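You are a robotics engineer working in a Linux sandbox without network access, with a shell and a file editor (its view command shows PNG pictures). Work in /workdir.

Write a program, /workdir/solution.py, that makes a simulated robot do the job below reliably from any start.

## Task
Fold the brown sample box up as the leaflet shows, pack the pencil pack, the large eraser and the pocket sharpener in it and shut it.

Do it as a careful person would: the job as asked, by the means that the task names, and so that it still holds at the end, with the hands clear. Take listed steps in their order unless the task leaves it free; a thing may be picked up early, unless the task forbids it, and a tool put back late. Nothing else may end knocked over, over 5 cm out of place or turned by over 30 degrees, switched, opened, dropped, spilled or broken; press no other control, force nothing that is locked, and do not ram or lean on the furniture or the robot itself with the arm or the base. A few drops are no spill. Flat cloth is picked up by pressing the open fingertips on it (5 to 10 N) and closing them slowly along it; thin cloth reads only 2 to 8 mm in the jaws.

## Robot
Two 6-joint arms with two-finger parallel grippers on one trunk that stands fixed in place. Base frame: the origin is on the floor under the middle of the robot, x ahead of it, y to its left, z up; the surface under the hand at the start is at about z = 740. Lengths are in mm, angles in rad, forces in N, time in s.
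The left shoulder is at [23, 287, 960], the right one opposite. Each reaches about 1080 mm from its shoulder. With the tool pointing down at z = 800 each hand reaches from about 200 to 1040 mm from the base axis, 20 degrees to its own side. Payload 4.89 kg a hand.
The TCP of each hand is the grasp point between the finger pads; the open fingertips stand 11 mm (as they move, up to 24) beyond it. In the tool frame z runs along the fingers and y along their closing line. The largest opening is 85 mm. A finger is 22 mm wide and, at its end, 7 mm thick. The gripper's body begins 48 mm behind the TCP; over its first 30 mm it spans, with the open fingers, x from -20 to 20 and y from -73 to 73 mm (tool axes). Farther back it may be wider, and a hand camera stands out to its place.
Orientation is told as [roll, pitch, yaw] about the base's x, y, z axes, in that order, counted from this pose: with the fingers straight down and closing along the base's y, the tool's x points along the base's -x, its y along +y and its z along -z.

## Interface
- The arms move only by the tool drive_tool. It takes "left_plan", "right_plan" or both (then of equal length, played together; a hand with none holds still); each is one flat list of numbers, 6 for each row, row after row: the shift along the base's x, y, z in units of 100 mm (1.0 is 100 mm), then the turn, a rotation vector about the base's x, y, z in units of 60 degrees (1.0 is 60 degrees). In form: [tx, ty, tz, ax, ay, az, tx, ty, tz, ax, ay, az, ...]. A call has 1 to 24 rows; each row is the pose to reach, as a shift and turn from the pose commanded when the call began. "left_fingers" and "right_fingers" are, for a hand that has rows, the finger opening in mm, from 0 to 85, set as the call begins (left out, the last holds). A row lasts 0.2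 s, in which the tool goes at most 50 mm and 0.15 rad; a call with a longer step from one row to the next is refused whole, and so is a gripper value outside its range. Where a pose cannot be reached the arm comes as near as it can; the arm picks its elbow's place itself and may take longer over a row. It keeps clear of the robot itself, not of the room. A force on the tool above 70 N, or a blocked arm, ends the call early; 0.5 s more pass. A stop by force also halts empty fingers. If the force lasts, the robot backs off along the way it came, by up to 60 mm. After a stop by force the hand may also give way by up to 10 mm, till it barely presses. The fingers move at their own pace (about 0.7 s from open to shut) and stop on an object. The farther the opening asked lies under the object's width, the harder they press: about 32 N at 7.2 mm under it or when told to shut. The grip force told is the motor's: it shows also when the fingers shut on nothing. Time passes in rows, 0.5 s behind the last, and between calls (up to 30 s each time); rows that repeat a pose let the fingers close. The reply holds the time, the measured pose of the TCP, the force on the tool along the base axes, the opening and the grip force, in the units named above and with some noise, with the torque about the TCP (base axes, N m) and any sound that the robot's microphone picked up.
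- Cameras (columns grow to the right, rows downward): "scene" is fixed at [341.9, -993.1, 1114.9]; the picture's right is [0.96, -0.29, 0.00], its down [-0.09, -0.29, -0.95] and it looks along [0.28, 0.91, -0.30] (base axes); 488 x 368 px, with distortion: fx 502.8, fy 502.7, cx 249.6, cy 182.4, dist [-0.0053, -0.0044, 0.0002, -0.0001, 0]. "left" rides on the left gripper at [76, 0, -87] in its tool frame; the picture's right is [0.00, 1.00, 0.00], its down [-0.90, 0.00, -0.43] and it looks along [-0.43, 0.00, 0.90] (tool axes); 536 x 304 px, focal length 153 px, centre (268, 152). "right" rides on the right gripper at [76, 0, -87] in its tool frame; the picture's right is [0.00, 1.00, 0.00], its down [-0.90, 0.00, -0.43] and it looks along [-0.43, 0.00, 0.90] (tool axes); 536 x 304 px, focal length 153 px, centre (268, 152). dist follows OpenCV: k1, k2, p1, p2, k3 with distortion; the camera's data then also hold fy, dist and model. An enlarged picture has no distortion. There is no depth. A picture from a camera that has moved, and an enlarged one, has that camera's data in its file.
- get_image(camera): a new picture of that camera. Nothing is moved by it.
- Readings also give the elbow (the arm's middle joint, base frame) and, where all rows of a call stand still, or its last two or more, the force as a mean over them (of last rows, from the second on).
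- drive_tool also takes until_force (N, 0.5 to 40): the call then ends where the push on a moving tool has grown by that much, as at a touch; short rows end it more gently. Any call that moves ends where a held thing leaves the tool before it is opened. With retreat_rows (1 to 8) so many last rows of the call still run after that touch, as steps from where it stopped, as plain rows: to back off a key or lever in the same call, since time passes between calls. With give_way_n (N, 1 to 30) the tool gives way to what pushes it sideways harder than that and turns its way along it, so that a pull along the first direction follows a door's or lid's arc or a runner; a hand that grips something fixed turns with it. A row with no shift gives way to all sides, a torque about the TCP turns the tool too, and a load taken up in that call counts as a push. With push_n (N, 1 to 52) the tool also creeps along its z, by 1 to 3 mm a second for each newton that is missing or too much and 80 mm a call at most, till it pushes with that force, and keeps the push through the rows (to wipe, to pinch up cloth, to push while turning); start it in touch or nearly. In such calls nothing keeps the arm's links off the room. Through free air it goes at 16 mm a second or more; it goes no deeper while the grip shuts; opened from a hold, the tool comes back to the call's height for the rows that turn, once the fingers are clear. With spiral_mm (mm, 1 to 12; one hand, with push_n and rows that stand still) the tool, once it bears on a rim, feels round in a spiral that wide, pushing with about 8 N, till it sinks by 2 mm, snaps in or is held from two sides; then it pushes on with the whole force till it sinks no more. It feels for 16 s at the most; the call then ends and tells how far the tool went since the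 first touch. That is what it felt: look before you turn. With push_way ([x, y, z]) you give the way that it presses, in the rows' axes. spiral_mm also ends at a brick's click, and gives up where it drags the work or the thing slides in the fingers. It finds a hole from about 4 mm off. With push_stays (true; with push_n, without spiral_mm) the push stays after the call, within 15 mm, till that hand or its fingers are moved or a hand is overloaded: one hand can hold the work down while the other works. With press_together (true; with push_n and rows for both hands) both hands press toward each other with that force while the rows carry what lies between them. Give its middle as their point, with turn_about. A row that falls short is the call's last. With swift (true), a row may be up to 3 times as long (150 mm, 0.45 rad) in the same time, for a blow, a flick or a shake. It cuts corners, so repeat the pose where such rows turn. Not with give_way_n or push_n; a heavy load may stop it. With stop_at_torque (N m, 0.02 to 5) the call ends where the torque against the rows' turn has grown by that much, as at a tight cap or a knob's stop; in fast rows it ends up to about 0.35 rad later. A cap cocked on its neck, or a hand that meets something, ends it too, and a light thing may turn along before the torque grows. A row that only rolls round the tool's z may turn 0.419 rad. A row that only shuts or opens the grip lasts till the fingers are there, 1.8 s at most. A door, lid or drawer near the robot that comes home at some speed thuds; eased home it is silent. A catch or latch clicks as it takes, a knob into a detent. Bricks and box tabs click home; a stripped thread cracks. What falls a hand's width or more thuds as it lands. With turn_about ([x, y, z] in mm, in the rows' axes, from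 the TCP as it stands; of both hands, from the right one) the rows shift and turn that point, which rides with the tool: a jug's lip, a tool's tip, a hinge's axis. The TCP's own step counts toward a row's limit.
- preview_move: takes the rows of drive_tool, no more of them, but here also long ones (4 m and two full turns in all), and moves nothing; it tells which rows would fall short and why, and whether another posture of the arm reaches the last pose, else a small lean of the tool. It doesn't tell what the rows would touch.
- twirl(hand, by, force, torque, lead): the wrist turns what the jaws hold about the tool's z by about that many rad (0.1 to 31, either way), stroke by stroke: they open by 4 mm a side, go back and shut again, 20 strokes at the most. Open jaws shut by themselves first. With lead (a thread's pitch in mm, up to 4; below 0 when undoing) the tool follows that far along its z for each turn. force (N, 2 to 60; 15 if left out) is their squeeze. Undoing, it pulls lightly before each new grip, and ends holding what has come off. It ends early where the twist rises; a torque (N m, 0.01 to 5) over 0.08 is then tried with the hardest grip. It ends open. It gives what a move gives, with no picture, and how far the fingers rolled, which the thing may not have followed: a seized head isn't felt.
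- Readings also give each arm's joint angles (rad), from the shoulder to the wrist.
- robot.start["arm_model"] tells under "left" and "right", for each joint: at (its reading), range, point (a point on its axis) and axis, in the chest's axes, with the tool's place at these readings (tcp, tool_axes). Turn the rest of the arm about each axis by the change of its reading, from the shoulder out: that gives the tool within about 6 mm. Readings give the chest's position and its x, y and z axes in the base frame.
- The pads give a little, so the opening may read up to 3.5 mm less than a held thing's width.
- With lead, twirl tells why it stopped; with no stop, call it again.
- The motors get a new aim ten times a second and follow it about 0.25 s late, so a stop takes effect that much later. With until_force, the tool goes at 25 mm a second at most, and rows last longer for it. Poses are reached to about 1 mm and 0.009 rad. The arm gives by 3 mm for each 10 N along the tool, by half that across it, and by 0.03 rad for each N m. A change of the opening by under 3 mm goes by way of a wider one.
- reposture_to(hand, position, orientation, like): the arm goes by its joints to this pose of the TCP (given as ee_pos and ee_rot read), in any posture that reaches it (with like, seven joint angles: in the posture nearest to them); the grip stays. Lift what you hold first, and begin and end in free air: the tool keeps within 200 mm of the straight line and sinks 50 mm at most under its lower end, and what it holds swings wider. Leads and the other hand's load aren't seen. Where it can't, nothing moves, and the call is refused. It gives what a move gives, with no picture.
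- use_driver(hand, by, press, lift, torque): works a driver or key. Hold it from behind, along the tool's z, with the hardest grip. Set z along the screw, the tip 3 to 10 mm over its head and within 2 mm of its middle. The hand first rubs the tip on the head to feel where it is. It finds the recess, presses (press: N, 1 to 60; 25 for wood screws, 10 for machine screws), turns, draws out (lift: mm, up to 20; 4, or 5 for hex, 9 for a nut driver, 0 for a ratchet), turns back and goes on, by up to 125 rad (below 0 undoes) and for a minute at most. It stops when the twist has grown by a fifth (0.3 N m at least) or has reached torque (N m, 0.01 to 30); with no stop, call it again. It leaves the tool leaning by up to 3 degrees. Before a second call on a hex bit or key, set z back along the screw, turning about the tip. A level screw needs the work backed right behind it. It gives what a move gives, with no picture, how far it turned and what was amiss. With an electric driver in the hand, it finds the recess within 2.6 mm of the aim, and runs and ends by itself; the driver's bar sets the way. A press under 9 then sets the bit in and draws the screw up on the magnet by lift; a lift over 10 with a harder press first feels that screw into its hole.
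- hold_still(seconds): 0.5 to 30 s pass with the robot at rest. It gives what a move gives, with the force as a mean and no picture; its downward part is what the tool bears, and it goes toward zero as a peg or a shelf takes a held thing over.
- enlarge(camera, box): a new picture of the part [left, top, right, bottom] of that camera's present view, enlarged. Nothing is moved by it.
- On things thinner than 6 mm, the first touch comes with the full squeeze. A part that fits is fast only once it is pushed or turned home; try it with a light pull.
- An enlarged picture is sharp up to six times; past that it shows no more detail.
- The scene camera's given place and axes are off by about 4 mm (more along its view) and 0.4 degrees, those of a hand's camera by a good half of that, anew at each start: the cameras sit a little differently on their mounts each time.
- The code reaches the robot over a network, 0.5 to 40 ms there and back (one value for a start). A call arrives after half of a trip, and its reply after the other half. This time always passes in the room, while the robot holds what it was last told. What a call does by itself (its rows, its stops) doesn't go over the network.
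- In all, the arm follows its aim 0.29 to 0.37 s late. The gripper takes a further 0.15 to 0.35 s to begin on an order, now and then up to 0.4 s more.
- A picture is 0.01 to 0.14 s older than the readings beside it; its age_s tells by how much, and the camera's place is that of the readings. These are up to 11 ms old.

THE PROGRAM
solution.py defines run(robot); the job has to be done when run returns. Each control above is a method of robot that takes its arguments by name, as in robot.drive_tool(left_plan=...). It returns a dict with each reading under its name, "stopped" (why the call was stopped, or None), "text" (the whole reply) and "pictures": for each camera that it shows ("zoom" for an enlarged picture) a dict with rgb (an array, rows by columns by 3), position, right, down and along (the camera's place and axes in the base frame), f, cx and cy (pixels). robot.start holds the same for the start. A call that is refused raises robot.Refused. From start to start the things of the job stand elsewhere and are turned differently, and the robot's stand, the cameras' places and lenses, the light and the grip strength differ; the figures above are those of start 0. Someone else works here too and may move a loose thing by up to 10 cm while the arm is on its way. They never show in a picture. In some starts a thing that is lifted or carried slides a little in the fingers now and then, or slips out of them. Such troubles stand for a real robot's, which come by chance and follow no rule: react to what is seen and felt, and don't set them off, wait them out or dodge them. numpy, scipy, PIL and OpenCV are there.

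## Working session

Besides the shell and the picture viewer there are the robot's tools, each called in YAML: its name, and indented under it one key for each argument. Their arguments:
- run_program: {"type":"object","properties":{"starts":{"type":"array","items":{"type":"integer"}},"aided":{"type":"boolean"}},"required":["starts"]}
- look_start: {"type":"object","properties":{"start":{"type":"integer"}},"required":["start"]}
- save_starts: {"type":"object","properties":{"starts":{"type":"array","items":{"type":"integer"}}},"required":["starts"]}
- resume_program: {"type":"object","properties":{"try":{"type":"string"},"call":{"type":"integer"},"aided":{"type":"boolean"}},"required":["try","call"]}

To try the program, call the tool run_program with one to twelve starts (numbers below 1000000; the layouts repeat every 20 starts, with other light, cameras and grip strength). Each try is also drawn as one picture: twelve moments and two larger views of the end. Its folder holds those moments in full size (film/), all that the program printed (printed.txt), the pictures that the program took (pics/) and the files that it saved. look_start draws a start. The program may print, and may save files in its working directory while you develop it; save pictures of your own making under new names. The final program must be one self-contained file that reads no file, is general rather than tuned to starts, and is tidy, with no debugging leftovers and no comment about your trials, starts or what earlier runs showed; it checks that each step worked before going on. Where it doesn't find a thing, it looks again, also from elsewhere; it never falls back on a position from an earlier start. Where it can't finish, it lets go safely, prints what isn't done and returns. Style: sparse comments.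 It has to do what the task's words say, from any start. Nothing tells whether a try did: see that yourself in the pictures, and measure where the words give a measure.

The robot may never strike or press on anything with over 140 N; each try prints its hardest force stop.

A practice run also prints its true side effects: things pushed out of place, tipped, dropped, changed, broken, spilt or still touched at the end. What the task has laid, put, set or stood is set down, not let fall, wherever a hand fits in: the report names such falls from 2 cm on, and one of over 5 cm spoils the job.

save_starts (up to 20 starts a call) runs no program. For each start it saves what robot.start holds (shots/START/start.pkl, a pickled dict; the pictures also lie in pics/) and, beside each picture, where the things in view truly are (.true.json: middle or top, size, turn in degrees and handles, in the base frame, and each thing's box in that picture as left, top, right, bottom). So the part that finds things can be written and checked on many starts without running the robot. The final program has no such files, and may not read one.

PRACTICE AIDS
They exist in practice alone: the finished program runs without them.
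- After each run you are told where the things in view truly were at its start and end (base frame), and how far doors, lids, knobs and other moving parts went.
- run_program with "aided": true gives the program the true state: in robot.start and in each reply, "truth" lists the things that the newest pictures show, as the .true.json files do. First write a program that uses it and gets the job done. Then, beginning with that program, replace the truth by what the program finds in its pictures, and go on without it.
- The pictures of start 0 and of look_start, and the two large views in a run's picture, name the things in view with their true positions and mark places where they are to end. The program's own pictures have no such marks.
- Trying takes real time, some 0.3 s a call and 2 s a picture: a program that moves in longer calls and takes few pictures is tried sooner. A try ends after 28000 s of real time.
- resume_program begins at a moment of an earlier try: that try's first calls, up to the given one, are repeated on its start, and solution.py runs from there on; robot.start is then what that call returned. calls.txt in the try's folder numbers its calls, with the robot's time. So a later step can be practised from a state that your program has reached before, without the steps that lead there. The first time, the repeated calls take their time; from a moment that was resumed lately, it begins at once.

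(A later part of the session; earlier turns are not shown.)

run_program:
  starts: [10,11,12,13,14,16,17,18]
  aided: true

```text
start 10: the program ran to its end; ended at 684 s after 378 calls; force stops 0; side effects: none; picture: runs/054_start10/film.png
truly, at the start (base frame, mm): brown sample box middle [598.0, -125.0, 741.0], turned -5.0 degrees; pencil pack middle [710.0, -486.0, 748.0], turned 62.0 degrees; brown sample box inside top [599.0, -123.0, 743.0], turned -5.0 degrees; large eraser middle [752.0, 233.0, 748.0], turned 129.0 degrees; pocket sharpener middle [474.0, 263.0, 749.0], turned -106.0 degrees; brown sample box right front ear middle [726.0, -245.0, 741.0], turned to -0.0 degrees (shut 90.0, open 0.0); brown sample box inner wall middle [583.0, -284.0, 741.0], turned to -0.0 degrees (shut 90.0, open 0.0); brown sample box wall top middle [586.0, -258.0, 741.0], turned to -0.0 degrees (shut 90.0, open 0.0); brown sample box front wall middle [589.0, -230.0, 741.0], turned to -0.0 degrees (shut 90.0, open 0.0); brown sample box left lid wing middle [490.0, 95.0, 741.0], turned to 0.0 degrees (shut 90.0, open 0.0); brown sample box lid flap middle [626.0, 176.0, 741.0], turned to 0.0 degrees (shut 90.0, open 0.0); brown sample box lid middle [618.0, 80.0, 741.0], turned to 0.0 degrees (shut 90.0, open 0.0); brown sample box right side middle [736.0, -138.0, 741.0], turned to 0.0 degrees (shut 90.0, open 0.0); brown sample box left back ear middle [471.0, -7.0, 741.0], turned to 0.0 degrees (shut 90.0, open 0.0); brown sample box back wall middle [608.0, -20.0, 741.0], turned to -0.0 degrees (shut 90.0, open 0.0); brown sample box left front ear middle [451.0, -219.0, 741.0], turned to -0.0 degrees (shut 90.0, open 0.0)
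truly, at the end (base frame, mm): brown sample box middle [600.0, -130.0, 741.0], turned -6.0 degrees; pencil pack middle [604.0, -88.0, 751.0], turned -6.0 degrees; brown sample box inside top [600.0, -128.0, 743.0], turned -6.0 degrees; large eraser middle [546.0, -147.0, 751.0], turned 84.0 degrees; pocket sharpener middle [611.0, -154.0, 752.0], turned 84.0 degrees; brown sample box wall top middle [592.0, -208.0, 790.0], turned to 85.5 degrees (shut 90.0, open 0.0); brown sample box lid flap middle [592.0, -201.0, 770.0], turned to 87.2 degrees (shut 90.0, open 0.0); brown sample box front wall middle [591.0, -211.0, 766.0], turned to 89.5 degrees (shut 90.0, open 0.0); brown sample box inner wall middle [592.0, -205.0, 767.0], turned to 94.8 degrees (shut 90.0, open 0.0); brown sample box lid middle [601.0, -124.0, 789.0], turned to 91.5 degrees (shut 90.0, open 0.0); brown sample box left front ear middle [507.0, -199.0, 766.0], turned to 89.6 degrees (shut 90.0, open 0.0); brown sample box right front ear middle [676.0, -217.0, 766.0], turned to 89.6 degrees (shut 90.0, open 0.0); brown sample box back wall middle [609.0, -48.0, 766.0], turned to 88.5 degrees (shut 90.0, open 0.0); brown sample box left lid wing middle [492.0, -115.0, 771.0], turned to 91.4 degrees (shut 90.0, open 0.0); brown sample box right lid wing middle [709.0, -138.0, 771.0], turned to 89.4 degrees (shut 90.0, open 0.0); brown sample box left side middle [486.0, -118.0, 766.0], turned to 89.2 degrees (shut 90.0, open 0.0)
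truly, parts that move: brown sample box right front ear turns from 90 (shut) to 0 (open) degrees: -0 at the start, -18 to 156.5 on the way, 89.6 at the end; brown sample box inner wall turns from 90 (shut) to 0 (open) degrees: -0 at the start, -0.4 to 124.3 on the way, 94.8 at the end; brown sample box wall top turns from 90 (shut) to 0 (open) degrees: -0 at the start, -0 to 85.7 on the way, 85.5 at the end; brown sample box front wall turns from 90 (shut) to 0 (open) degrees: -0 at the start, -0.3 to 90.7 on the way, 89.5 at the end; brown sample box left lid wing turns from 90 (shut) to 0 (open) degrees: 0 at the start, 0 to 155.6 on the way, 91.4 at the end; brown sample box lid flap turns from 90 (shut) to 0 (open) degrees: 0 at the start, 0 to 103 on the way, 87.2 at the end; brown sample box lid turns from 90 (shut) to 0 (open) degrees: 0 at the start, -0.7 to 91.5 on the way, 91.5 at the end; brown sample box right side turns from 90 (shut) to 0 (open) degrees: 0 at the start, 0 to 142.6 on the way, 89.2 at the end

start 11: the program ran to its end; ended at 733 s after 415 calls; force stops 0; side effects: none; picture: runs/054_start11/film.png
truly, at the start (base frame, mm): brown sample box middle [705.0, -56.0, 741.0], turned 22.0 degrees; pencil pack middle [699.0, -368.0, 748.0], turned -169.0 degrees; brown sample box inside top [705.0, -54.0, 743.0], turned 22.0 degrees; large eraser middle [552.0, 289.0, 748.0], turned -175.0 degrees; pocket sharpener middle [647.0, 370.0, 749.0], turned 93.0 degrees; brown sample box left front ear middle [618.0, -207.0, 741.0], turned to -0.0 degrees (shut 90.0, open 0.0); brown sample box left side middle [577.0, -108.0, 741.0], turned to 0.0 degrees (shut 90.0, open 0.0); brown sample box front wall middle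 [745.0, -154.0, 741.0], turned to -0.0 degrees (shut 90.0, open 0.0); brown sample box wall top middle [756.0, -179.0, 741.0], turned to -0.0 degrees (shut 90.0, open 0.0); brown sample box inner wall middle [766.0, -204.0, 741.0], turned to -0.0 degrees (shut 90.0, open 0.0); brown sample box left back ear middle [538.0, -11.0, 741.0], turned to 0.0 degrees (shut 90.0, open 0.0); brown sample box lid flap middle [591.0, 224.0, 741.0], turned to 0.0 degrees (shut 90.0, open 0.0); brown sample box left lid wing middle [508.0, 90.0, 741.0], turned to 0.0 degrees (shut 90.0, open 0.0); brown sample box lid middle [627.0, 135.0, 741.0], turned to 0.0 degrees (shut 90.0, open 0.0); brown sample box back wall middle [665.0, 42.0, 741.0], turned to -0.0 degrees (shut 90.0, open 0.0); brown sample box right front ear middle [874.0, -103.0, 741.0], turned to -0.0 degrees (shut 90.0, open 0.0)
truly, at the end (base frame, mm): brown sample box middle [708.0, -57.0, 741.0], turned 19.0 degrees; pencil pack middle [694.0, -17.0, 751.0], turned -161.0 degrees; brown sample box inside top [708.0, -56.0, 743.0], turned 19.0 degrees; large eraser middle [665.0, -96.0, 751.0], turned 109.0 degrees; pocket sharpener middle [727.0, -72.0, 752.0], turned 109.0 degrees; brown sample box wall top middle [734.0, -132.0, 790.0], turned to 85.2 degrees (shut 90.0, open 0.0); brown sample box lid flap middle [731.0, -124.0, 770.0], turned to 85.8 degrees (shut 90.0, open 0.0); brown sample box front wall middle [735.0, -135.0, 766.0], turned to 89.5 degrees (shut 90.0, open 0.0); brown sample box inner wall middle [733.0, -129.0, 767.0], turned to 95.2 degrees (shut 90.0, open 0.0); brown sample box lid middle [706.0, -51.0, 789.0], turned to 92.5 degrees (shut 90.0, open 0.0); brown sample box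 left front ear middle [653.0, -159.0, 766.0], turned to 89.6 degrees (shut 90.0, open 0.0); brown sample box back wall middle [681.0, 21.0, 766.0], turned to 87.5 degrees (shut 90.0, open 0.0); brown sample box left lid wing middle [604.0, -89.0, 771.0], turned to 90.8 degrees (shut 90.0, open 0.0); brown sample box right lid wing middle [811.0, -18.0, 771.0], turned to 87.7 degrees (shut 90.0, open 0.0); brown sample box left side middle [600.0, -95.0, 766.0], turned to 89.2 degrees (shut 90.0, open 0.0); brown sample box right side middle [816.0, -20.0, 766.0], turned to 89.2 degrees (shut 90.0, open 0.0)
truly, parts that move: brown sample box left front ear turns from 90 (shut) to 0 (open) degrees: -0 at the start, -21.7 to 151.6 on the way, 89.6 at the end; brown sample box left side turns from 90 (shut) to 0 (open) degrees: 0 at the start, 0 to 144 on the way, 89.2 at the end; brown sample box front wall turns from 90 (shut) to 0 (open) degrees: -0 at the start, -0.3 to 90.7 on the way, 89.5 at the end; brown sample box wall top turns from 90 (shut) to 0 (open) degrees: -0 at the start, -0 to 85.3 on the way, 85.2 at the end; brown sample box inner wall turns from 90 (shut) to 0 (open) degrees: -0 at the start, -0.7 to 124.1 on the way, 95.2 at the end; brown sample box left back ear turns from 90 (shut) to 0 (open) degrees: 0 at the start, -21.7 to 162.7 on the way, 91.1 at the end; brown sample box lid flap turns from 90 (shut) to 0 (open) degrees: 0 at the start, 0 to 102 on the way, 85.8 at the end; brown sample box left lid wing turns from 90 (shut) to 0 (open) degrees: 0 at the start, 0 to 154.6 on the way, 90.8 at the end

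start 12: the program ran to its end; ended at 663 s after 360 calls; force stops 0; side effects: none; picture: runs/054_start12/film.png
truly, at the start (base frame, mm): brown sample box middle [591.0, -71.0, 741.0], turned 10.0 degrees; pencil pack middle [818.0, -377.0, 748.0], turned 23.0 degrees; brown sample box inside top [591.0, -69.0, 743.0], turned 10.0 degrees; large eraser middle [792.0, 254.0, 748.0], turned -87.0 degrees; pocket sharpener middle [571.0, 343.0, 749.0], turned 102.0 degrees; brown sample box lid flap middle [541.0, 228.0, 741.0], turned to 0.0 degrees (shut 90.0, open 0.0); brown sample box left front ear middle [473.0, -199.0, 741.0], turned to -0.0 degrees (shut 90.0, open 0.0); brown sample box front wall middle [609.0, -175.0, 741.0], turned to -0.0 degrees (shut 90.0, open 0.0); brown sample box wall top middle [613.0, -202.0, 741.0], turned to -0.0 degrees (shut 90.0, open 0.0); brown sample box inner wall middle [618.0, -228.0, 741.0], turned to -0.0 degrees (shut 90.0, open 0.0); brown sample box lid middle [557.0, 133.0, 741.0], turned to -0.0 degrees (shut 90.0, open 0.0); brown sample box left side middle [455.0, -94.0, 741.0], turned to 0.0 degrees (shut 90.0, open 0.0); brown sample box left lid wing middle [430.0, 115.0, 741.0], turned to 0.0 degrees (shut 90.0, open 0.0); brown sample box right lid wing middle [682.0, 157.0, 741.0], turned to 0.0 degrees (shut 90.0, open 0.0); brown sample box back wall middle [573.0, 34.0, 741.0], turned to -0.0 degrees (shut 90.0, open 0.0); brown sample box left back ear middle [437.0, 10.0, 741.0], turned to 0.0 degrees (shut 90.0, open 0.0)
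truly, at the end (base frame, mm): brown sample box middle [594.0, -75.0, 741.0], turned 9.0 degrees; pencil pack middle [587.0, -32.0, 751.0], turned 9.0 degrees; brown sample box inside top [594.0, -74.0, 743.0], turned 9.0 degrees; large eraser middle [546.0, -103.0, 751.0], turned -81.0 degrees; pocket sharpener middle [612.0, -95.0, 752.0], turned 99.0 degrees; brown sample box wall top middle [606.0, -153.0, 790.0], turned to 85.4 degrees (shut 90.0, open 0.0); brown sample box lid flap middle [605.0, -146.0, 770.0], turned to 87.4 degrees (shut 90.0, open 0.0); brown sample box front wall middle [607.0, -156.0, 766.0], turned to 89.5 degrees (shut 90.0, open 0.0); brown sample box inner wall middle [606.0, -149.0, 767.0], turned to 94.8 degrees (shut 90.0, open 0.0); brown sample box lid middle [593.0, -69.0, 789.0], turned to 91.4 degrees (shut 90.0, open 0.0); brown sample box right front ear middle [690.0, -139.0, 766.0], turned to 89.6 degrees (shut 90.0, open 0.0); brown sample box left front ear middle [522.0, -166.0, 766.0], turned to 89.6 degrees (shut 90.0, open 0.0); brown sample box back wall middle [581.0, 6.0, 766.0], turned to 88.7 degrees (shut 90.0, open 0.0); brown sample box left lid wing middle [486.0, -89.0, 771.0], turned to 90.7 degrees (shut 90.0, open 0.0); brown sample box right lid wing middle [702.0, -55.0, 771.0], turned to 88.9 degrees (shut 90.0, open 0.0); brown sample box right side middle [707.0, -57.0, 766.0], turned to 89.1 degrees (shut 90.0, open 0.0)
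truly, parts that move: brown sample box lid flap turns from 90 (shut) to 0 (open) degrees: 0 at the start, 0 to 102.3 on the way, 87.4 at the end; brown sample box left front ear turns from 90 (shut) to 0 (open) degrees: -0 at the start, -20.9 to 158.2 on the way, 89.6 at the end; brown sample box front wall turns from 90 (shut) to 0 (open) degrees: -0 at the start, -0.3 to 90.8 on the way, 89.5 at the end; brown sample box wall top turns from 90 (shut) to 0 (open) degrees: -0 at the start, -0 to 85.7 on the way, 85.4 at the end; brown sample box inner wall turns from 90 (shut) to 0 (open) degrees: -0 at the start, -0.4 to 124.8 on the way, 94.8 at the end; brown sample box lid turns from 90 (shut) to 0 (open) degrees: -0 at the start, -0.6 to 91.4 on the way, 91.4 at the end; brown sample box left side turns from 90 (shut) to 0 (open) degrees: 0 at the start, 0 to 143.7 on the way, 89.1 at the end; brown sample box left lid wing turns from 90 (shut) to 0 (open) degrees: 0 at the start, -0.3 to 154.5 on the way, 90.7 at the end

start 13: the program ran to its end; ended at 687 s after 369 calls; force stops 0; side effects: none; picture: runs/054_start13/film.png
truly, at the start (base frame, mm): brown sample box middle [591.0, -110.0, 741.0], turned -3.0 degrees; pencil pack middle [549.0, -446.0, 748.0], turned -71.0 degrees; brown sample box inside top [591.0, -109.0, 743.0], turned -3.0 degrees; large eraser middle [765.0, 337.0, 748.0], turned 19.0 degrees; pocket sharpener middle [823.0, 262.0, 749.0], turned 12.0 degrees; brown sample box lid flap middle [609.0, 191.0, 741.0], turned to 0.0 degrees (shut 90.0, open 0.0); brown sample box inner wall middle [582.0, -270.0, 741.0], turned to -0.0 degrees (shut 90.0, open 0.0); brown sample box left lid wing middle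 [476.0, 106.0, 741.0], turned to 0.0 degrees (shut 90.0, open 0.0); brown sample box wall top middle [584.0, -243.0, 741.0], turned to -0.0 degrees (shut 90.0, open 0.0); brown sample box front wall middle [585.0, -216.0, 741.0], turned to -0.0 degrees (shut 90.0, open 0.0); brown sample box lid middle [603.0, 96.0, 741.0], turned to 0.0 degrees (shut 90.0, open 0.0); brown sample box left front ear middle [447.0, -210.0, 741.0], turned to -0.0 degrees (shut 90.0, open 0.0); brown sample box left back ear middle [460.0, 3.0, 741.0], turned to 0.0 degrees (shut 90.0, open 0.0); brown sample box back wall middle [597.0, -5.0, 741.0], turned to -0.0 degrees (shut 90.0, open 0.0); brown sample box left side middle [453.0, -102.0, 741.0], turned to 0.0 degrees (shut 90.0, open 0.0); brown sample box right front ear middle [723.0, -226.0, 741.0], turned to -0.0 degrees (shut 90.0, open 0.0)
truly, at the end (base frame, mm): brown sample box middle [593.0, -115.0, 741.0], turned -4.0 degrees; pencil pack middle [595.0, -74.0, 751.0], turned 176.0 degrees; brown sample box inside top [593.0, -114.0, 743.0], turned -4.0 degrees; large eraser middle [539.0, -135.0, 751.0], turned -94.0 degrees; pocket sharpener middle [605.0, -138.0, 752.0], turned -94.0 degrees; brown sample box wall top middle [588.0, -194.0, 790.0], turned to 84.1 degrees (shut 90.0, open 0.0); brown sample box lid flap middle [588.0, -186.0, 770.0], turned to 86.5 degrees (shut 90.0, open 0.0); brown sample box front wall middle [587.0, -197.0, 766.0], turned to 89.5 degrees (shut 90.0, open 0.0); brown sample box inner wall middle [588.0, -190.0, 767.0], turned to 96.1 degrees (shut 90.0, open 0.0); brown sample box lid middle [593.0, -109.0, 790.0], turned to 92.0 degrees (shut 90.0, open 0.0); brown sample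 box left front ear middle [503.0, -188.0, 766.0], turned to 89.6 degrees (shut 90.0, open 0.0); brown sample box right front ear middle [673.0, -199.0, 766.0], turned to 89.6 degrees (shut 90.0, open 0.0); brown sample box back wall middle [599.0, -33.0, 766.0], turned to 87.9 degrees (shut 90.0, open 0.0); brown sample box left lid wing middle [484.0, -104.0, 771.0], turned to 90.5 degrees (shut 90.0, open 0.0); brown sample box right lid wing middle [702.0, -119.0, 771.0], turned to 90.2 degrees (shut 90.0, open 0.0); brown sample box left side middle [479.0, -108.0, 766.0], turned to 89.2 degrees (shut 90.0, open 0.0)
truly, parts that move: brown sample box lid flap turns from 90 (shut) to 0 (open) degrees: 0 at the start, 0 to 101.3 on the way, 86.5 at the end; brown sample box inner wall turns from 90 (shut) to 0 (open) degrees: -0 at the start, -0 to 129.4 on the way, 96.1 at the end; brown sample box left lid wing turns from 90 (shut) to 0 (open) degrees: 0 at the start, 0 to 154.1 on the way, 90.5 at the end; brown sample box wall top turns from 90 (shut) to 0 (open) degrees: -0 at the start, -0 to 84.4 on the way, 84.1 at the end; brown sample box front wall turns from 90 (shut) to 0 (open) degrees: -0 at the start, -0.3 to 90.7 on the way, 89.5 at the end; brown sample box lid turns from 90 (shut) to 0 (open) degrees: 0 at the start, -0.6 to 92 on the way, 92 at the end; brown sample box left front ear turns from 90 (shut) to 0 (open) degrees: -0 at the start, -26.5 to 159.7 on the way, 89.6 at the end; brown sample box left back ear turns from 90 (shut) to 0 (open) degrees: 0 at the start, -26.4 to 158.9 on the way, 89.4 at the end

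start 14: the program ran to its end; ended at 700 s after 376 calls; force stops 0; side effects: none; picture: runs/054_start14/film.png
truly, at the start (base frame, mm): brown sample box middle [605.0, -81.0, 741.0], turned -4.0 degrees; pencil pack middle [791.0, -378.0, 748.0], turned 56.0 degrees; brown sample box inside top [605.0, -80.0, 743.0], turned -4.0 degrees; large eraser middle [654.0, 331.0, 748.0], turned 150.0 degrees; pocket sharpener middle [718.0, 409.0, 749.0], turned -174.0 degrees; brown sample box lid flap middle [628.0, 220.0, 741.0], turned to 0.0 degrees (shut 90.0, open 0.0); brown sample box front wall middle [597.0, -187.0, 741.0], turned to -0.0 degrees (shut 90.0, open 0.0); brown sample box wall top middle [595.0, -214.0, 741.0], turned to -0.0 degrees (shut 90.0, open 0.0); brown sample box inner wall middle [592.0, -241.0, 741.0], turned to -0.0 degrees (shut 90.0, open 0.0); brown sample box lid middle [621.0, 124.0, 741.0], turned to 0.0 degrees (shut 90.0, open 0.0); brown sample box right lid wing middle [748.0, 118.0, 741.0], turned to 0.0 degrees (shut 90.0, open 0.0); brown sample box right front ear middle [734.0, -199.0, 741.0], turned to -0.0 degrees (shut 90.0, open 0.0); brown sample box left front ear middle [459.0, -178.0, 741.0], turned to -0.0 degrees (shut 90.0, open 0.0); brown sample box right side middle [743.0, -92.0, 741.0], turned to 0.0 degrees (shut 90.0, open 0.0); brown sample box left lid wing middle [493.0, 137.0, 741.0], turned to 0.0 degrees (shut 90.0, open 0.0); brown sample box left side middle [467.0, -71.0, 741.0], turned to 0.0 degrees (shut 90.0, open 0.0)
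truly, at the end (base frame, mm): brown sample box middle [606.0, -85.0, 741.0], turned -5.0 degrees; pencil pack middle [609.0, -39.0, 751.0], turned -3.0 degrees; brown sample box inside top [606.0, -84.0, 743.0], turned -5.0 degrees; large eraser middle [552.0, -103.0, 751.0], turned 85.0 degrees; pocket sharpener middle [618.0, -108.0, 752.0], turned 85.0 degrees; brown sample box wall top middle [599.0, -163.0, 790.0], turned to 85.1 degrees (shut 90.0, open 0.0); brown sample box lid flap middle [600.0, -156.0, 770.0], turned to 86.9 degrees (shut 90.0, open 0.0); brown sample box front wall middle [599.0, -167.0, 766.0], turned to 89.5 degrees (shut 90.0, open 0.0); brown sample box inner wall middle [599.0, -160.0, 767.0], turned to 95.1 degrees (shut 90.0, open 0.0); brown sample box lid middle [606.0, -79.0, 789.0], turned to 91.8 degrees (shut 90.0, open 0.0); brown sample box right front ear middle [684.0, -170.0, 766.0], turned to 89.6 degrees (shut 90.0, open 0.0); brown sample box left front ear middle [514.0, -156.0, 766.0], turned to 89.6 degrees (shut 90.0, open 0.0); brown sample box back wall middle [612.0, -3.0, 766.0], turned to 88.2 degrees (shut 90.0, open 0.0); brown sample box right lid wing middle [715.0, -91.0, 771.0], turned to 90.9 degrees (shut 90.0, open 0.0); brown sample box left lid wing middle [497.0, -73.0, 771.0], turned to 90.1 degrees (shut 90.0, open 0.0); brown sample box right side middle [720.0, -95.0, 766.0], turned to 89.2 degrees (shut 90.0, open 0.0)
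truly, parts that move: brown sample box lid flap turns from 90 (shut) to 0 (open) degrees: 0 at the start, 0 to 101.6 on the way, 86.9 at the end; brown sample box front wall turns from 90 (shut) to 0 (open) degrees: -0 at the start, -0.3 to 90.7 on the way, 89.5 at the end; brown sample box wall top turns from 90 (shut) to 0 (open) degrees: -0 at the start, -0 to 85.4 on the way, 85.1 at the end; brown sample box inner wall turns from 90 (shut) to 0 (open) degrees: -0 at the start, -0.1 to 127 on the way, 95.1 at the end; brown sample box lid turns from 90 (shut) to 0 (open) degrees: 0 at the start, -0.7 to 91.8 on the way, 91.8 at the end; brown sample box right lid wing turns from 90 (shut) to 0 (open) degrees: 0 at the start, 0 to 154.9 on the way, 90.9 at the end; brown sample box right front ear turns from 90 (shut) to 0 (open) degrees: -0 at the start, -22.8 to 157.9 on the way, 89.6 at the end; brown sample box left front ear turns from 90 (shut) to 0 (open) degrees: -0 at the start, -26 to 158.4 on the way, 89.6 at the end

start 16: the program ran to its end; ended at 653 s after 360 calls; force stops 0; side effects: none; picture: runs/054_start16/film.png
truly, at the start (base frame, mm): brown sample box middle [591.0, -147.0, 741.0], turned 11.0 degrees; pencil pack middle [669.0, -435.0, 748.0], turned -102.0 degrees; brown sample box inside top [591.0, -145.0, 743.0], turned 11.0 degrees; large eraser middle [559.0, 276.0, 748.0], turned 126.0 degrees; pocket sharpener middle [661.0, 259.0, 749.0], turned -175.0 degrees; brown sample box lid flap middle [535.0, 150.0, 741.0], turned to 0.0 degrees (shut 90.0, open 0.0); brown sample box lid middle [553.0, 56.0, 741.0], turned to 0.0 degrees (shut 90.0, open 0.0); brown sample box right lid wing middle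 [678.0, 83.0, 741.0], turned to 0.0 degrees (shut 90.0, open 0.0); brown sample box front wall middle [611.0, -251.0, 741.0], turned to -0.0 degrees (shut 90.0, open 0.0); brown sample box wall top middle [616.0, -278.0, 741.0], turned to -0.0 degrees (shut 90.0, open 0.0); brown sample box inner wall middle [621.0, -304.0, 741.0], turned to -0.0 degrees (shut 90.0, open 0.0); brown sample box left front ear middle [476.0, -278.0, 741.0], turned to -0.0 degrees (shut 90.0, open 0.0); brown sample box left lid wing middle [426.0, 35.0, 741.0], turned to 0.0 degrees (shut 90.0, open 0.0); brown sample box right front ear middle [747.0, -227.0, 741.0], turned to -0.0 degrees (shut 90.0, open 0.0); brown sample box back wall middle [571.0, -43.0, 741.0], turned to -0.0 degrees (shut 90.0, open 0.0); brown sample box left side middle [455.0, -173.0, 741.0], turned to 0.0 degrees (shut 90.0, open 0.0)
truly, at the end (base frame, mm): brown sample box middle [592.0, -148.0, 741.0], turned 11.0 degrees; pencil pack middle [585.0, -106.0, 751.0], turned -170.0 degrees; brown sample box inside top [591.0, -146.0, 743.0], turned 11.0 degrees; large eraser middle [545.0, -178.0, 751.0], turned 101.0 degrees; pocket sharpener middle [609.0, -166.0, 752.0], turned 101.0 degrees; brown sample box wall top middle [606.0, -225.0, 790.0], turned to 85.1 degrees (shut 90.0, open 0.0); brown sample box lid flap middle [605.0, -218.0, 770.0], turned to 86.3 degrees (shut 90.0, open 0.0); brown sample box front wall middle [607.0, -229.0, 766.0], turned to 89.5 degrees (shut 90.0, open 0.0); brown sample box inner wall middle [605.0, -222.0, 767.0], turned to 95.1 degrees (shut 90.0, open 0.0); brown sample box lid middle [590.0, -141.0, 789.0], turned to 92.2 degrees (shut 90.0, open 0.0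); brown sample box left front ear middle [522.0, -241.0, 766.0], turned to 89.6 degrees (shut 90.0, open 0.0); brown sample box right front ear middle [690.0, -210.0, 766.0], turned to 89.6 degrees (shut 90.0, open 0.0); brown sample box back wall middle [576.0, -67.0, 766.0], turned to 87.7 degrees (shut 90.0, open 0.0); brown sample box left lid wing middle [483.0, -165.0, 771.0], turned to 90.7 degrees (shut 90.0, open 0.0); brown sample box right lid wing middle [699.0, -124.0, 771.0], turned to 88.7 degrees (shut 90.0, open 0.0); brown sample box left side middle [479.0, -169.0, 766.0], turned to 89.2 degrees (shut 90.0, open 0.0)
truly, parts that move: brown sample box lid flap turns from 90 (shut) to 0 (open) degrees: 0 at the start, 0 to 104 on the way, 86.3 at the end; brown sample box lid turns from 90 (shut) to 0 (open) degrees: 0 at the start, -0.6 to 92.2 on the way, 92.2 at the end; brown sample box right lid wing turns from 90 (shut) to 0 (open) degrees: 0 at the start, 0 to 151.3 on the way, 88.7 at the end; brown sample box front wall turns from 90 (shut) to 0 (open) degrees: -0 at the start, -0.3 to 90.7 on the way, 89.5 at the end; brown sample box wall top turns from 90 (shut) to 0 (open) degrees: -0 at the start, -0 to 85.4 on the way, 85.1 at the end; brown sample box inner wall turns from 90 (shut) to 0 (open) degrees: -0 at the start, -0.1 to 124.5 on the way, 95.1 at the end; brown sample box left front ear turns from 90 (shut) to 0 (open) degrees: -0 at the start, -27.9 to 158.2 on the way, 89.6 at the end; brown sample box left lid wing turns from 90 (shut) to 0 (open) degrees: 0 at the start, 0 to 154.3 on the way, 90.7 at the end

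start 17: the program ran to its end; ended at 651 s after 356 calls; force stops 0; side effects: none; picture: runs/054_start17/film.png
truly, at the start (base frame, mm): brown sample box middle [562.0, 1.0, 741.0], turned -8.0 degrees; pencil pack middle [548.0, -368.0, 748.0], turned -6.0 degrees; brown sample box inside top [562.0, 2.0, 743.0], turned -8.0 degrees; large eraser middle [387.0, 268.0, 748.0], turned -108.0 degrees; pocket sharpener middle [708.0, 373.0, 749.0], turned -161.0 degrees; brown sample box inner wall middle [541.0, -158.0, 741.0], turned to -0.0 degrees (shut 90.0, open 0.0); brown sample box right front ear middle [685.0, -124.0, 741.0], turned to -0.0 degrees (shut 90.0, open 0.0); brown sample box lid flap middle [602.0, 300.0, 741.0], turned to 0.0 degrees (shut 90.0, open 0.0); brown sample box wall top middle [545.0, -131.0, 741.0], turned to -0.0 degrees (shut 90.0, open 0.0); brown sample box front wall middle [548.0, -104.0, 741.0], turned to -0.0 degrees (shut 90.0, open 0.0); brown sample box left lid wing middle [463.0, 225.0, 741.0], turned to 0.0 degrees (shut 90.0, open 0.0); brown sample box lid middle [589.0, 205.0, 741.0], turned to 0.0 degrees (shut 90.0, open 0.0); brown sample box right side middle [699.0, -18.0, 741.0], turned to 0.0 degrees (shut 90.0, open 0.0); brown sample box back wall middle [576.0, 105.0, 741.0], turned to -0.0 degrees (shut 90.0, open 0.0); brown sample box left back ear middle [439.0, 123.0, 741.0], turned to 0.0 degrees (shut 90.0, open 0.0); brown sample box right lid wing middle [717.0, 191.0, 741.0], turned to 0.0 degrees (shut 90.0, open 0.0)
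truly, at the end (base frame, mm): brown sample box middle [567.0, -2.0, 741.0], turned -8.0 degrees; pencil pack middle [572.0, 41.0, 751.0], turned -8.0 degrees; brown sample box inside top [567.0, 0.0, 743.0], turned -8.0 degrees; large eraser middle [513.0, -17.0, 751.0], turned -97.0 degrees; pocket sharpener middle [578.0, -25.0, 752.0], turned 82.0 degrees; brown sample box wall top middle [556.0, -79.0, 790.0], turned to 85.5 degrees (shut 90.0, open 0.0); brown sample box lid flap middle [557.0, -72.0, 770.0], turned to 87.3 degrees (shut 90.0, open 0.0); brown sample box front wall middle [556.0, -83.0, 766.0], turned to 89.5 degrees (shut 90.0, open 0.0); brown sample box inner wall middle [557.0, -76.0, 767.0], turned to 94.6 degrees (shut 90.0, open 0.0); brown sample box lid middle [568.0, 4.0, 789.0], turned to 91.5 degrees (shut 90.0, open 0.0); brown sample box left front ear middle [472.0, -68.0, 766.0], turned to 89.6 degrees (shut 90.0, open 0.0); brown sample box right front ear middle [641.0, -91.0, 766.0], turned to 89.6 degrees (shut 90.0, open 0.0); brown sample box back wall middle [578.0, 80.0, 766.0], turned to 88.5 degrees (shut 90.0, open 0.0); brown sample box left lid wing middle [459.0, 16.0, 771.0], turned to 91.0 degrees (shut 90.0, open 0.0); brown sample box right lid wing middle [676.0, -13.0, 771.0], turned to 87.9 degrees (shut 90.0, open 0.0); brown sample box left side middle [453.0, 13.0, 766.0], turned to 89.2 degrees (shut 90.0, open 0.0)
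truly, parts that move: brown sample box inner wall turns from 90 (shut) to 0 (open) degrees: -0 at the start, -0.1 to 125.6 on the way, 94.6 at the end; brown sample box right front ear turns from 90 (shut) to 0 (open) degrees: -0 at the start, -26 to 159.1 on the way, 89.6 at the end; brown sample box lid flap turns from 90 (shut) to 0 (open) degrees: 0 at the start, 0 to 101 on the way, 87.3 at the end; brown sample box wall top turns from 90 (shut) to 0 (open) degrees: -0 at the start, -0 to 85.9 on the way, 85.5 at the end; brown sample box front wall turns from 90 (shut) to 0 (open) degrees: -0 at the start, -0.3 to 90.7 on the way, 89.5 at the end; brown sample box left lid wing turns from 90 (shut) to 0 (open) degrees: 0 at the start, 0 to 154.8 on the way, 91 at the end; brown sample box lid turns from 90 (shut) to 0 (open) degrees: 0 at the start, -0.6 to 91.5 on the way, 91.5 at the end; brown sample box right side turns from 90 (shut) to 0 (open) degrees: 0 at the start, 0 to 145.5 on the way, 89.2 at the end

start 18: the program ran to its end; ended at 665 s after 366 calls; force stops 0; side effects: none; picture: runs/054_start18/film.png
truly, at the start (base frame, mm): brown sample box middle [609.0, -36.0, 741.0], turned 20.0 degrees; pencil pack middle [692.0, -385.0, 748.0], turned 153.0 degrees; brown sample box inside top [608.0, -35.0, 743.0], turned 20.0 degrees; large eraser middle [728.0, 267.0, 748.0], turned 71.0 degrees; pocket sharpener middle [494.0, 348.0, 749.0], turned -141.0 degrees; brown sample box left front ear middle [517.0, -185.0, 741.0], turned to -0.0 degrees (shut 90.0, open 0.0); brown sample box left side middle [479.0, -85.0, 741.0], turned to 0.0 degrees (shut 90.0, open 0.0); brown sample box front wall middle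 [646.0, -136.0, 741.0], turned to -0.0 degrees (shut 90.0, open 0.0); brown sample box wall top middle [655.0, -161.0, 741.0], turned to -0.0 degrees (shut 90.0, open 0.0); brown sample box inner wall middle [665.0, -186.0, 741.0], turned to -0.0 degrees (shut 90.0, open 0.0); brown sample box left back ear middle [443.0, 14.0, 741.0], turned to 0.0 degrees (shut 90.0, open 0.0); brown sample box lid flap middle [503.0, 247.0, 741.0], turned to 0.0 degrees (shut 90.0, open 0.0); brown sample box right lid wing middle [656.0, 204.0, 741.0], turned to 0.0 degrees (shut 90.0, open 0.0); brown sample box back wall middle [572.0, 63.0, 741.0], turned to -0.0 degrees (shut 90.0, open 0.0); brown sample box lid middle [537.0, 157.0, 741.0], turned to 0.0 degrees (shut 90.0, open 0.0); brown sample box right front ear middle [776.0, -89.0, 741.0], turned to -0.0 degrees (shut 90.0, open 0.0)
truly, at the end (base frame, mm): brown sample box middle [612.0, -40.0, 741.0], turned 20.0 degrees; pencil pack middle [597.0, -1.0, 751.0], turned -161.0 degrees; brown sample box inside top [611.0, -38.0, 743.0], turned 20.0 degrees; large eraser middle [571.0, -78.0, 751.0], turned 110.0 degrees; pocket sharpener middle [632.0, -56.0, 752.0], turned 110.0 degrees; brown sample box wall top middle [638.0, -114.0, 790.0], turned to 86.3 degrees (shut 90.0, open 0.0); brown sample box lid flap middle [636.0, -107.0, 770.0], turned to 86.7 degrees (shut 90.0, open 0.0); brown sample box front wall middle [639.0, -117.0, 766.0], turned to 89.5 degrees (shut 90.0, open 0.0); brown sample box inner wall middle [637.0, -111.0, 766.0], turned to 94.0 degrees (shut 90.0, open 0.0); brown sample box lid middle [610.0, -34.0, 789.0], turned to 91.8 degrees (shut 90.0, open 0.0); brown sample box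 right front ear middle [718.0, -85.0, 766.0], turned to 89.6 degrees (shut 90.0, open 0.0); brown sample box left front ear middle [558.0, -143.0, 766.0], turned to 89.6 degrees (shut 90.0, open 0.0); brown sample box back wall middle [584.0, 37.0, 766.0], turned to 88.2 degrees (shut 90.0, open 0.0); brown sample box right lid wing middle [714.0, 0.0, 771.0], turned to 90.4 degrees (shut 90.0, open 0.0); brown sample box left lid wing middle [508.0, -74.0, 771.0], turned to 90.6 degrees (shut 90.0, open 0.0); brown sample box right side middle [720.0, -2.0, 766.0], turned to 89.2 degrees (shut 90.0, open 0.0)
truly, parts that move: brown sample box left front ear turns from 90 (shut) to 0 (open) degrees: -0 at the start, -19.7 to 155.8 on the way, 89.6 at the end; brown sample box left side turns from 90 (shut) to 0 (open) degrees: 0 at the start, 0 to 143.2 on the way, 89.2 at the end; brown sample box front wall turns from 90 (shut) to 0 (open) degrees: -0 at the start, -0.3 to 90.7 on the way, 89.5 at the end; brown sample box wall top turns from 90 (shut) to 0 (open) degrees: -0 at the start, -0 to 86.5 on the way, 86.3 at the end; brown sample box inner wall turns from 90 (shut) to 0 (open) degrees: -0 at the start, -0 to 124.1 on the way, 94 at the end; brown sample box left back ear turns from 90 (shut) to 0 (open) degrees: 0 at the start, -19.7 to 156.3 on the way, 89.4 at the end; brown sample box lid flap turns from 90 (shut) to 0 (open) degrees: 0 at the start, 0 to 101.4 on the way, 86.7 at the end; brown sample box right lid wing turns from 90 (shut) to 0 (open) degrees: 0 at the start, 0 to 154 on the way, 90.4 at the end
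```

```bash
cd /workdir; dev/S 054
```

```text
## 054_start10 412 lines; 
END B-0.9,+0.4,-0.1 bw=88 fw=90 iw=95 lfe=90 llw=91 ls=89 lid=92 lf=87 rfe=90 rlw=89 wt=86
  calls/maxF 1:3/1 2:35/34 3:32/34 4:79/32 5:33/29 6:54/34 7:15/1 8:15/1 9:24/1 10:36/28
## 054_start11 456 lines; FAIL Stuck('the left hand cannot reach its place')
END B+0.2,-0.5,+0.0 bw=88 fw=90 iw=95 lfe=90 llw=91 ls=89 lid=92 lf=86 rfe=90 rlw=88 wt=85
  calls/maxF 1:3/1 2:52/34 3:34/31 4:73/35 5:34/29 6:57/34 7:24/36 8:15/1 9:15/1 10:52/27
## 054_start12 392 lines; 
END B-0.4,-0.1,-0.0 bw=89 fw=90 iw=95 lfe=90 llw=91 lid=91 lf=87 rfe=90 rlw=89 rs=89 wt=85
  calls/maxF 1:3/1 2:38/32 3:32/30 4:71/34 5:32/31 6:52/35 7:15/1 8:15/2 9:15/2 10:36/29
## 054_start13 401 lines; 
END B+0.0,+0.9,+0.0 bw=88 fw=90 iw=96 lfe=90 llw=90 ls=89 lid=92 lf=86 rfe=90 rlw=90 wt=84
  calls/maxF 1:3/1 2:35/32 3:32/30 4:71/34 5:33/27 6:52/32 7:15/2 8:15/1 9:24/2 10:36/29
## 054_start14 409 lines; 
END B-0.1,-0.4,-0.3 bw=88 fw=90 iw=95 lfe=90 llw=90 lid=92 lf=87 rfe=90 rlw=91 rs=89 wt=85
  calls/maxF 1:3/1 2:38/36 3:31/34 4:71/34 5:33/29 6:54/34 7:15/2 8:15/2 9:26/1 10:36/30
## 054_start16 391 lines; 
END B+0.2,-1.6,+0.4 bw=88 fw=90 iw=95 lfe=90 llw=91 ls=89 lid=92 lf=86 rfe=90 rlw=89 wt=85
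  calls/maxF 1:3/1 2:37/35 3:32/34 4:72/36 5:33/30 6:52/37 7:15/1 8:15/1 9:15/5 10:35/27
## 054_start17 391 lines; 
END B-0.2,-1.6,-0.7 bw=88 fw=90 iw=95 lfe=90 llw=91 ls=89 lid=92 lf=87 rfe=90 rlw=88 wt=86
  calls/maxF 1:3/2 2:39/37 3:32/34 4:67/34 5:30/30 6:54/34 7:15/2 8:15/1 9:15/1 10:37/30
## 054_start18 398 lines; 
END B-0.6,-0.8,+0.2 bw=88 fw=90 iw=94 lfe=90 llw=91 lid=92 lf=87 rfe=90 rlw=90 rs=89 wt=86
  calls/maxF 1:3/1 2:38/33 3:32/31 4:72/37 5:33/29 6:54/33 7:15/1 8:15/1 9:15/1 10:38/28
```

```bash
cd /workdir; cp solution.py dev/sol_v3_dev.py; sed -n '/step 7/,/step 8/p' runs/054_start11/log.txt | cut -c1-150; sed -n '/step 10/,$p' runs/054_start11/log.txt | cut -c1-160 | head -32
```

```text
=== step 7 pack ('pencil pack',) call 287
#288 t495 park:651<pack:1115  L(-39.4,380.1,268.0)F(1,-1,0) B+0.4,-0.4,+0.1 
#289 t497 arrive:536<pick:1050  R(-112.7,-300.5,136.0)F(-1,1,0) B+0.4,-0.4,+0.1 
   block pencil pack right ('-107.6,-292.2', 12, (195, 47, 17), 0) err 1.8,-0.3,8.0 -0
#291 t499 arrive:536<pick:1055  R(-108.6,-291.7,126.6)F(1,1,0)w61.0 B+0.4,-0.4,+0.1 
#292 t502 pick:1056<carry:1087  R(-108.2,-290.8,69.1)F(-1,-0,-1)w61.0 B+0.4,-0.4,+0.1 
   block pencil pack right ('-106.4,-292.1', 12, (195, 47, 17), 0) err 0.7,-0.6,8.0 -0
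#294 t505 pick:1062<carry:1087  R(-106.5,-293.5,-0.3)F(-1,-0,-1)w61.0 B+0.4,-0.4,+0.1 
#295 t508 pick:1064<carry:1087  R(-106.3,-293.4,-0.1)F(-1,-0,3)w46.2 B+0.4,-0.4,+0.1 
#296 t510 pick:1065<carry:1087  R(-106.0,-293.6,16.9)F(-1,-0,8) B+0.4,-0.4,+0.1 
#297 t511 pick:1069<carry:1087  R(-106.0,-293.6,16.5)F(-7,4,35) B+0.4,-0.4,+0.1 
#298 t515 pick:1070<carry:1087  R(-105.5,-294.5,16.8)F(-0,-0,1)w61.8 B+0.4,-0.4,+0.1 
#299 t517 pick:1071<carry:1087  R(-109.8,-290.9,119.9)F(-0,-1,-0)w61.8 B+0.4,-0.4,+0.1 
#300 t518 arrive:536<pick:1050  R(-109.6,-291.8,132.9)F(0,1,1) B+0.4,-0.4,+0.1 
   block pencil pack right ('-106.2,-295.9', 12, (195, 47, 17), 0) err 1.4,-0.2,8.0 -0
#302 t520 arrive:536<pick:1055  R(-106.4,-296.4,123.6)F(-0,-0,0)w61.2 B+0.4,-0.4,+0.1 
#303 t523 pick:1056<carry:1087  R(-104.7,-297.1,71.0)F(-0,-0,-0)w61.2 B+0.4,-0.4,+0.1 
   block pencil pack right ('-105.6,-294.7', 13, (195, 47, 17), 0) err 0.9,-1.4,8.0 -1
#305 t527 pick:1062<carry:1087  R(-105.3,-296.1,-2.1)F(1,-1,1)w61.2 B+0.4,-0.4,+0.1 
#306 t529 pick:1064<carry:1087  R(-105.2,-295.9,-1.9)F(-1,-0,-0)w46.5 B+0.4,-0.4,+0.1 
#307 t531 pick:1065<carry:1087  R(-104.8,-294.8,13.3)F(-0,-1,-1)w46.5 B+0.4,-0.4,+0.1 
#308 t532 carry:1096<pack:1117  R(-106.7,-296.1,71.4)F(1,-1,-0)w46.5 B+0.4,-0.4,+0.1 
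#309 t537 carry:1096<pack:1117  R(2.6,43.1,72.9)F(0,-0,-1)w46.5 B+0.4,-0.4,+0.1 
#310 t542 set_down:1077<carry:1101 STOP R(0.8,42.3,1.3)F(1,-0,-0)w46.5 B+1.4,-0.7,+0.1 
#311 t544 set_down:1080<carry:1101  R(0.8,42.4,0.3)F(-1,0,1)w57.6 B+1.4,-0.7,+0.1 
#312 t545 set_down:1081<carry:1101  R(0.5,41.6,40.7)F(-0,0,1)w57.6 B+1.4,-0.7,+0.1 
#313 t546 lift:570<pack:1118  R(-0.1,43.4,134.3)F(0,0,-1)w57.6 B+1.4,-0.7,+0.1 
#314 t548 pack:1119<persist:1201  R(0.7,43.8,134.3)F(0,1,-1) B+1.4,-0.7,+0.1 
   block pencil pack right ('-0.0,43.2', 18, (195, 47, 17), 3) err 1.4,-0.6,11.0 0
#316 t550 to_lookout:657<look:663  R(-2.8,-130.4,271.2)F(-0,-1,1) B+1.4,-0.7,+0.1 
   fit #317 share 1.00 moved 0.5,0.0,0.1 back:12 wing1:88 wing-1:92 flap:58
   look right B+0.8,-0.7,-0.0 fw=90 iw=98 lfe=90 llw=91 ls=89 lf=56 rfe=90 rlw=88 rs=89 wt=81
=== step 8 pack ('eraser',) call 317
=== step 10 shut () call 357
#358 t633 swing_lid:1143<shut:1171  L(0.6,242.2,267.7)F(1,-0,-0) R(-37.2,-329.2,270.1)F(1,-0,-0) B+0.8,-1.2,+0.2 
#359 t636 arrive:536<pin:723  R(0.9,-74.9,113.2)F(0,-0,-1) B+0.8,-1.2,+0.2 
#360 t639 pin:724<swing_lid:1144 STOP R(0.3,-73.5,56.1)F(-1,1,1) B+0.8,-1.2,+0.2 
#361 t640 press:552<hold:557  R(0.7,-73.4,55.6)F(-2,1,10) B+0.8,-1.2,+0.2 
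#362 t641 press:552<hold:557  R(0.8,-73.4,55.6)F(-4,3,17) B+0.8,-1.2,+0.2 
#363 t642 to_lookout:657<look:663  L(-0.1,241.0,268.8)F(-1,-1,-1) r(0.8,-73.5,55.4)F(-4,3,18) B+0.8,-1.2,+0.2 
   fit #364 share 0.93 moved 0.4,-0.0,0.1 back:12 wing1:88 wing-1:92 flap:59
   look left B+0.4,-1.1,+0.1 bw=13 fw=89 iw=98 lbe=93 lfe=90 ls=89 lf=56 rbe=90 rfe=90 rs=89 wt=81
#365 t646 arrive:536<swing_lid:1149  L(0.6,308.3,21.3)F(-1,1,1) r(0.4,-73.7,55.4)F(-2,4,18) B+0.4,-1.1,+0.1 
#366 t647 arrive:536<swing_lid:1149  L(0.5,308.3,21.1)F(-0,0,-0) r(0.4,-73.7,55.4)F(-3,4,16) B+0.4,-1.1,+0.1 
#367 t648 arrive:536<swing_lid:1149  L(0.6,308.2,21.1)F(-0,1,-0) r(0.5,-73.7,55.4)F(-3,4,17) B+0.4,-1.1,+0.1 
FAIL Stuck('the left hand cannot reach its place')
#368 t650 lift:570<unpin:741  L(3.6,304.7,106.7)F(1,0,1) r(0.5,-73.7,55.5)F(-3,3,17) B+1.4,-1.4,+0.1 
#369 t652 lift:570<let_go:1196  L(0.7,303.5,176.2)F(0,-0,-0) r(0.8,-73.7,55.5)F(-3,3,18) B+1.4,-1.4,+0.1 
#370 t653 lift:570<unpin:741  R(-0.5,-74.8,118.7)F(0,0,0) B+1.4,-1.4,+0.1 
#371 t654 lift:570<let_go:1196  R(-2.9,-74.4,186.1)F(0,-0,0) B+1.4,-1.4,+0.1 
#372 t657 park:651<persist:1207  L(-40.7,379.4,269.5)F(1,-0,0) B+1.4,-1.4,+0.1 
#373 t660 park:651<persist:1207  R(-39.0,-329.3,274.2)F(0,1,-0) B+1.4,-1.4,+0.1 
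#374 t662 to_lookout:657<look:663  R(2.1,-127.6,267.8)F(1,-0,-0) B+1.4,-1.4,+0.1 
   fit #375 share 0.99 moved 0.3,-1.0,0.1 back:12 wing1:88 wing-1:93 flap:59
   look right B+1.1,-0.5,-0.1 fw=90 iw=98 lfe=90 llw=91 ls=89 lf=56 rfe=90 rlw=88 rs=89 wt=81
=== step 10 shut () call 375
#376 t664 swing_lid:1143<shut:1171  L(-40.5,381.8,269.4)F(0,1,-0) R(1.4,-127.0,267.9)F(0,1,-1) B+1.1,-0.5,-0.1 
#377 t667 arrive:536<pin:723  R(0.5,-75.7,112.0)F(-0,1,0) B+1.1,-0.5,-0.1 
#378 t670 pin:724<swing_lid:1144 STOP R(0.5,-74.0,55.9)F(-0,2,3) B+1.1,-0.5,-0.1 
#379 t671 press:552<hold:557  R(0.5,-73.8,54.9)F(-3,1,12) B+1.1,-0.5,-0.1 
#380 t672 press:552<hold:557  R(0.5,-73.9,54.7)F(-3,1,17) B+1.1,-0.5,-0.1 
#381 t674 to_lookout:657<look:663  L(-0.7,240.1,271.5)F(0,0,0) r(0.6,-73.9,54.6)F(-4,1,16) B+1.1,-0.5,-0.1 
   fit #382 share 0.96 moved -0.2,0.1,-0.1 back:12 wing1:88 wing-1:92 flap:59
   look left B+1.3,-0.6,+0.0 bw=13 fw=90 iw=98 lbe=93 lfe=90 ls=89 lf=56 rbe=90 rfe=90 rs=89 wt=81
#383 t678 arrive:536<swing_lid:1149  L(-2.2,305.7,19.5)F(0,0,0) r(1.1,-74.2,54.6)F(-3,2,17) B+1.3,-0.6,+0.0 
```

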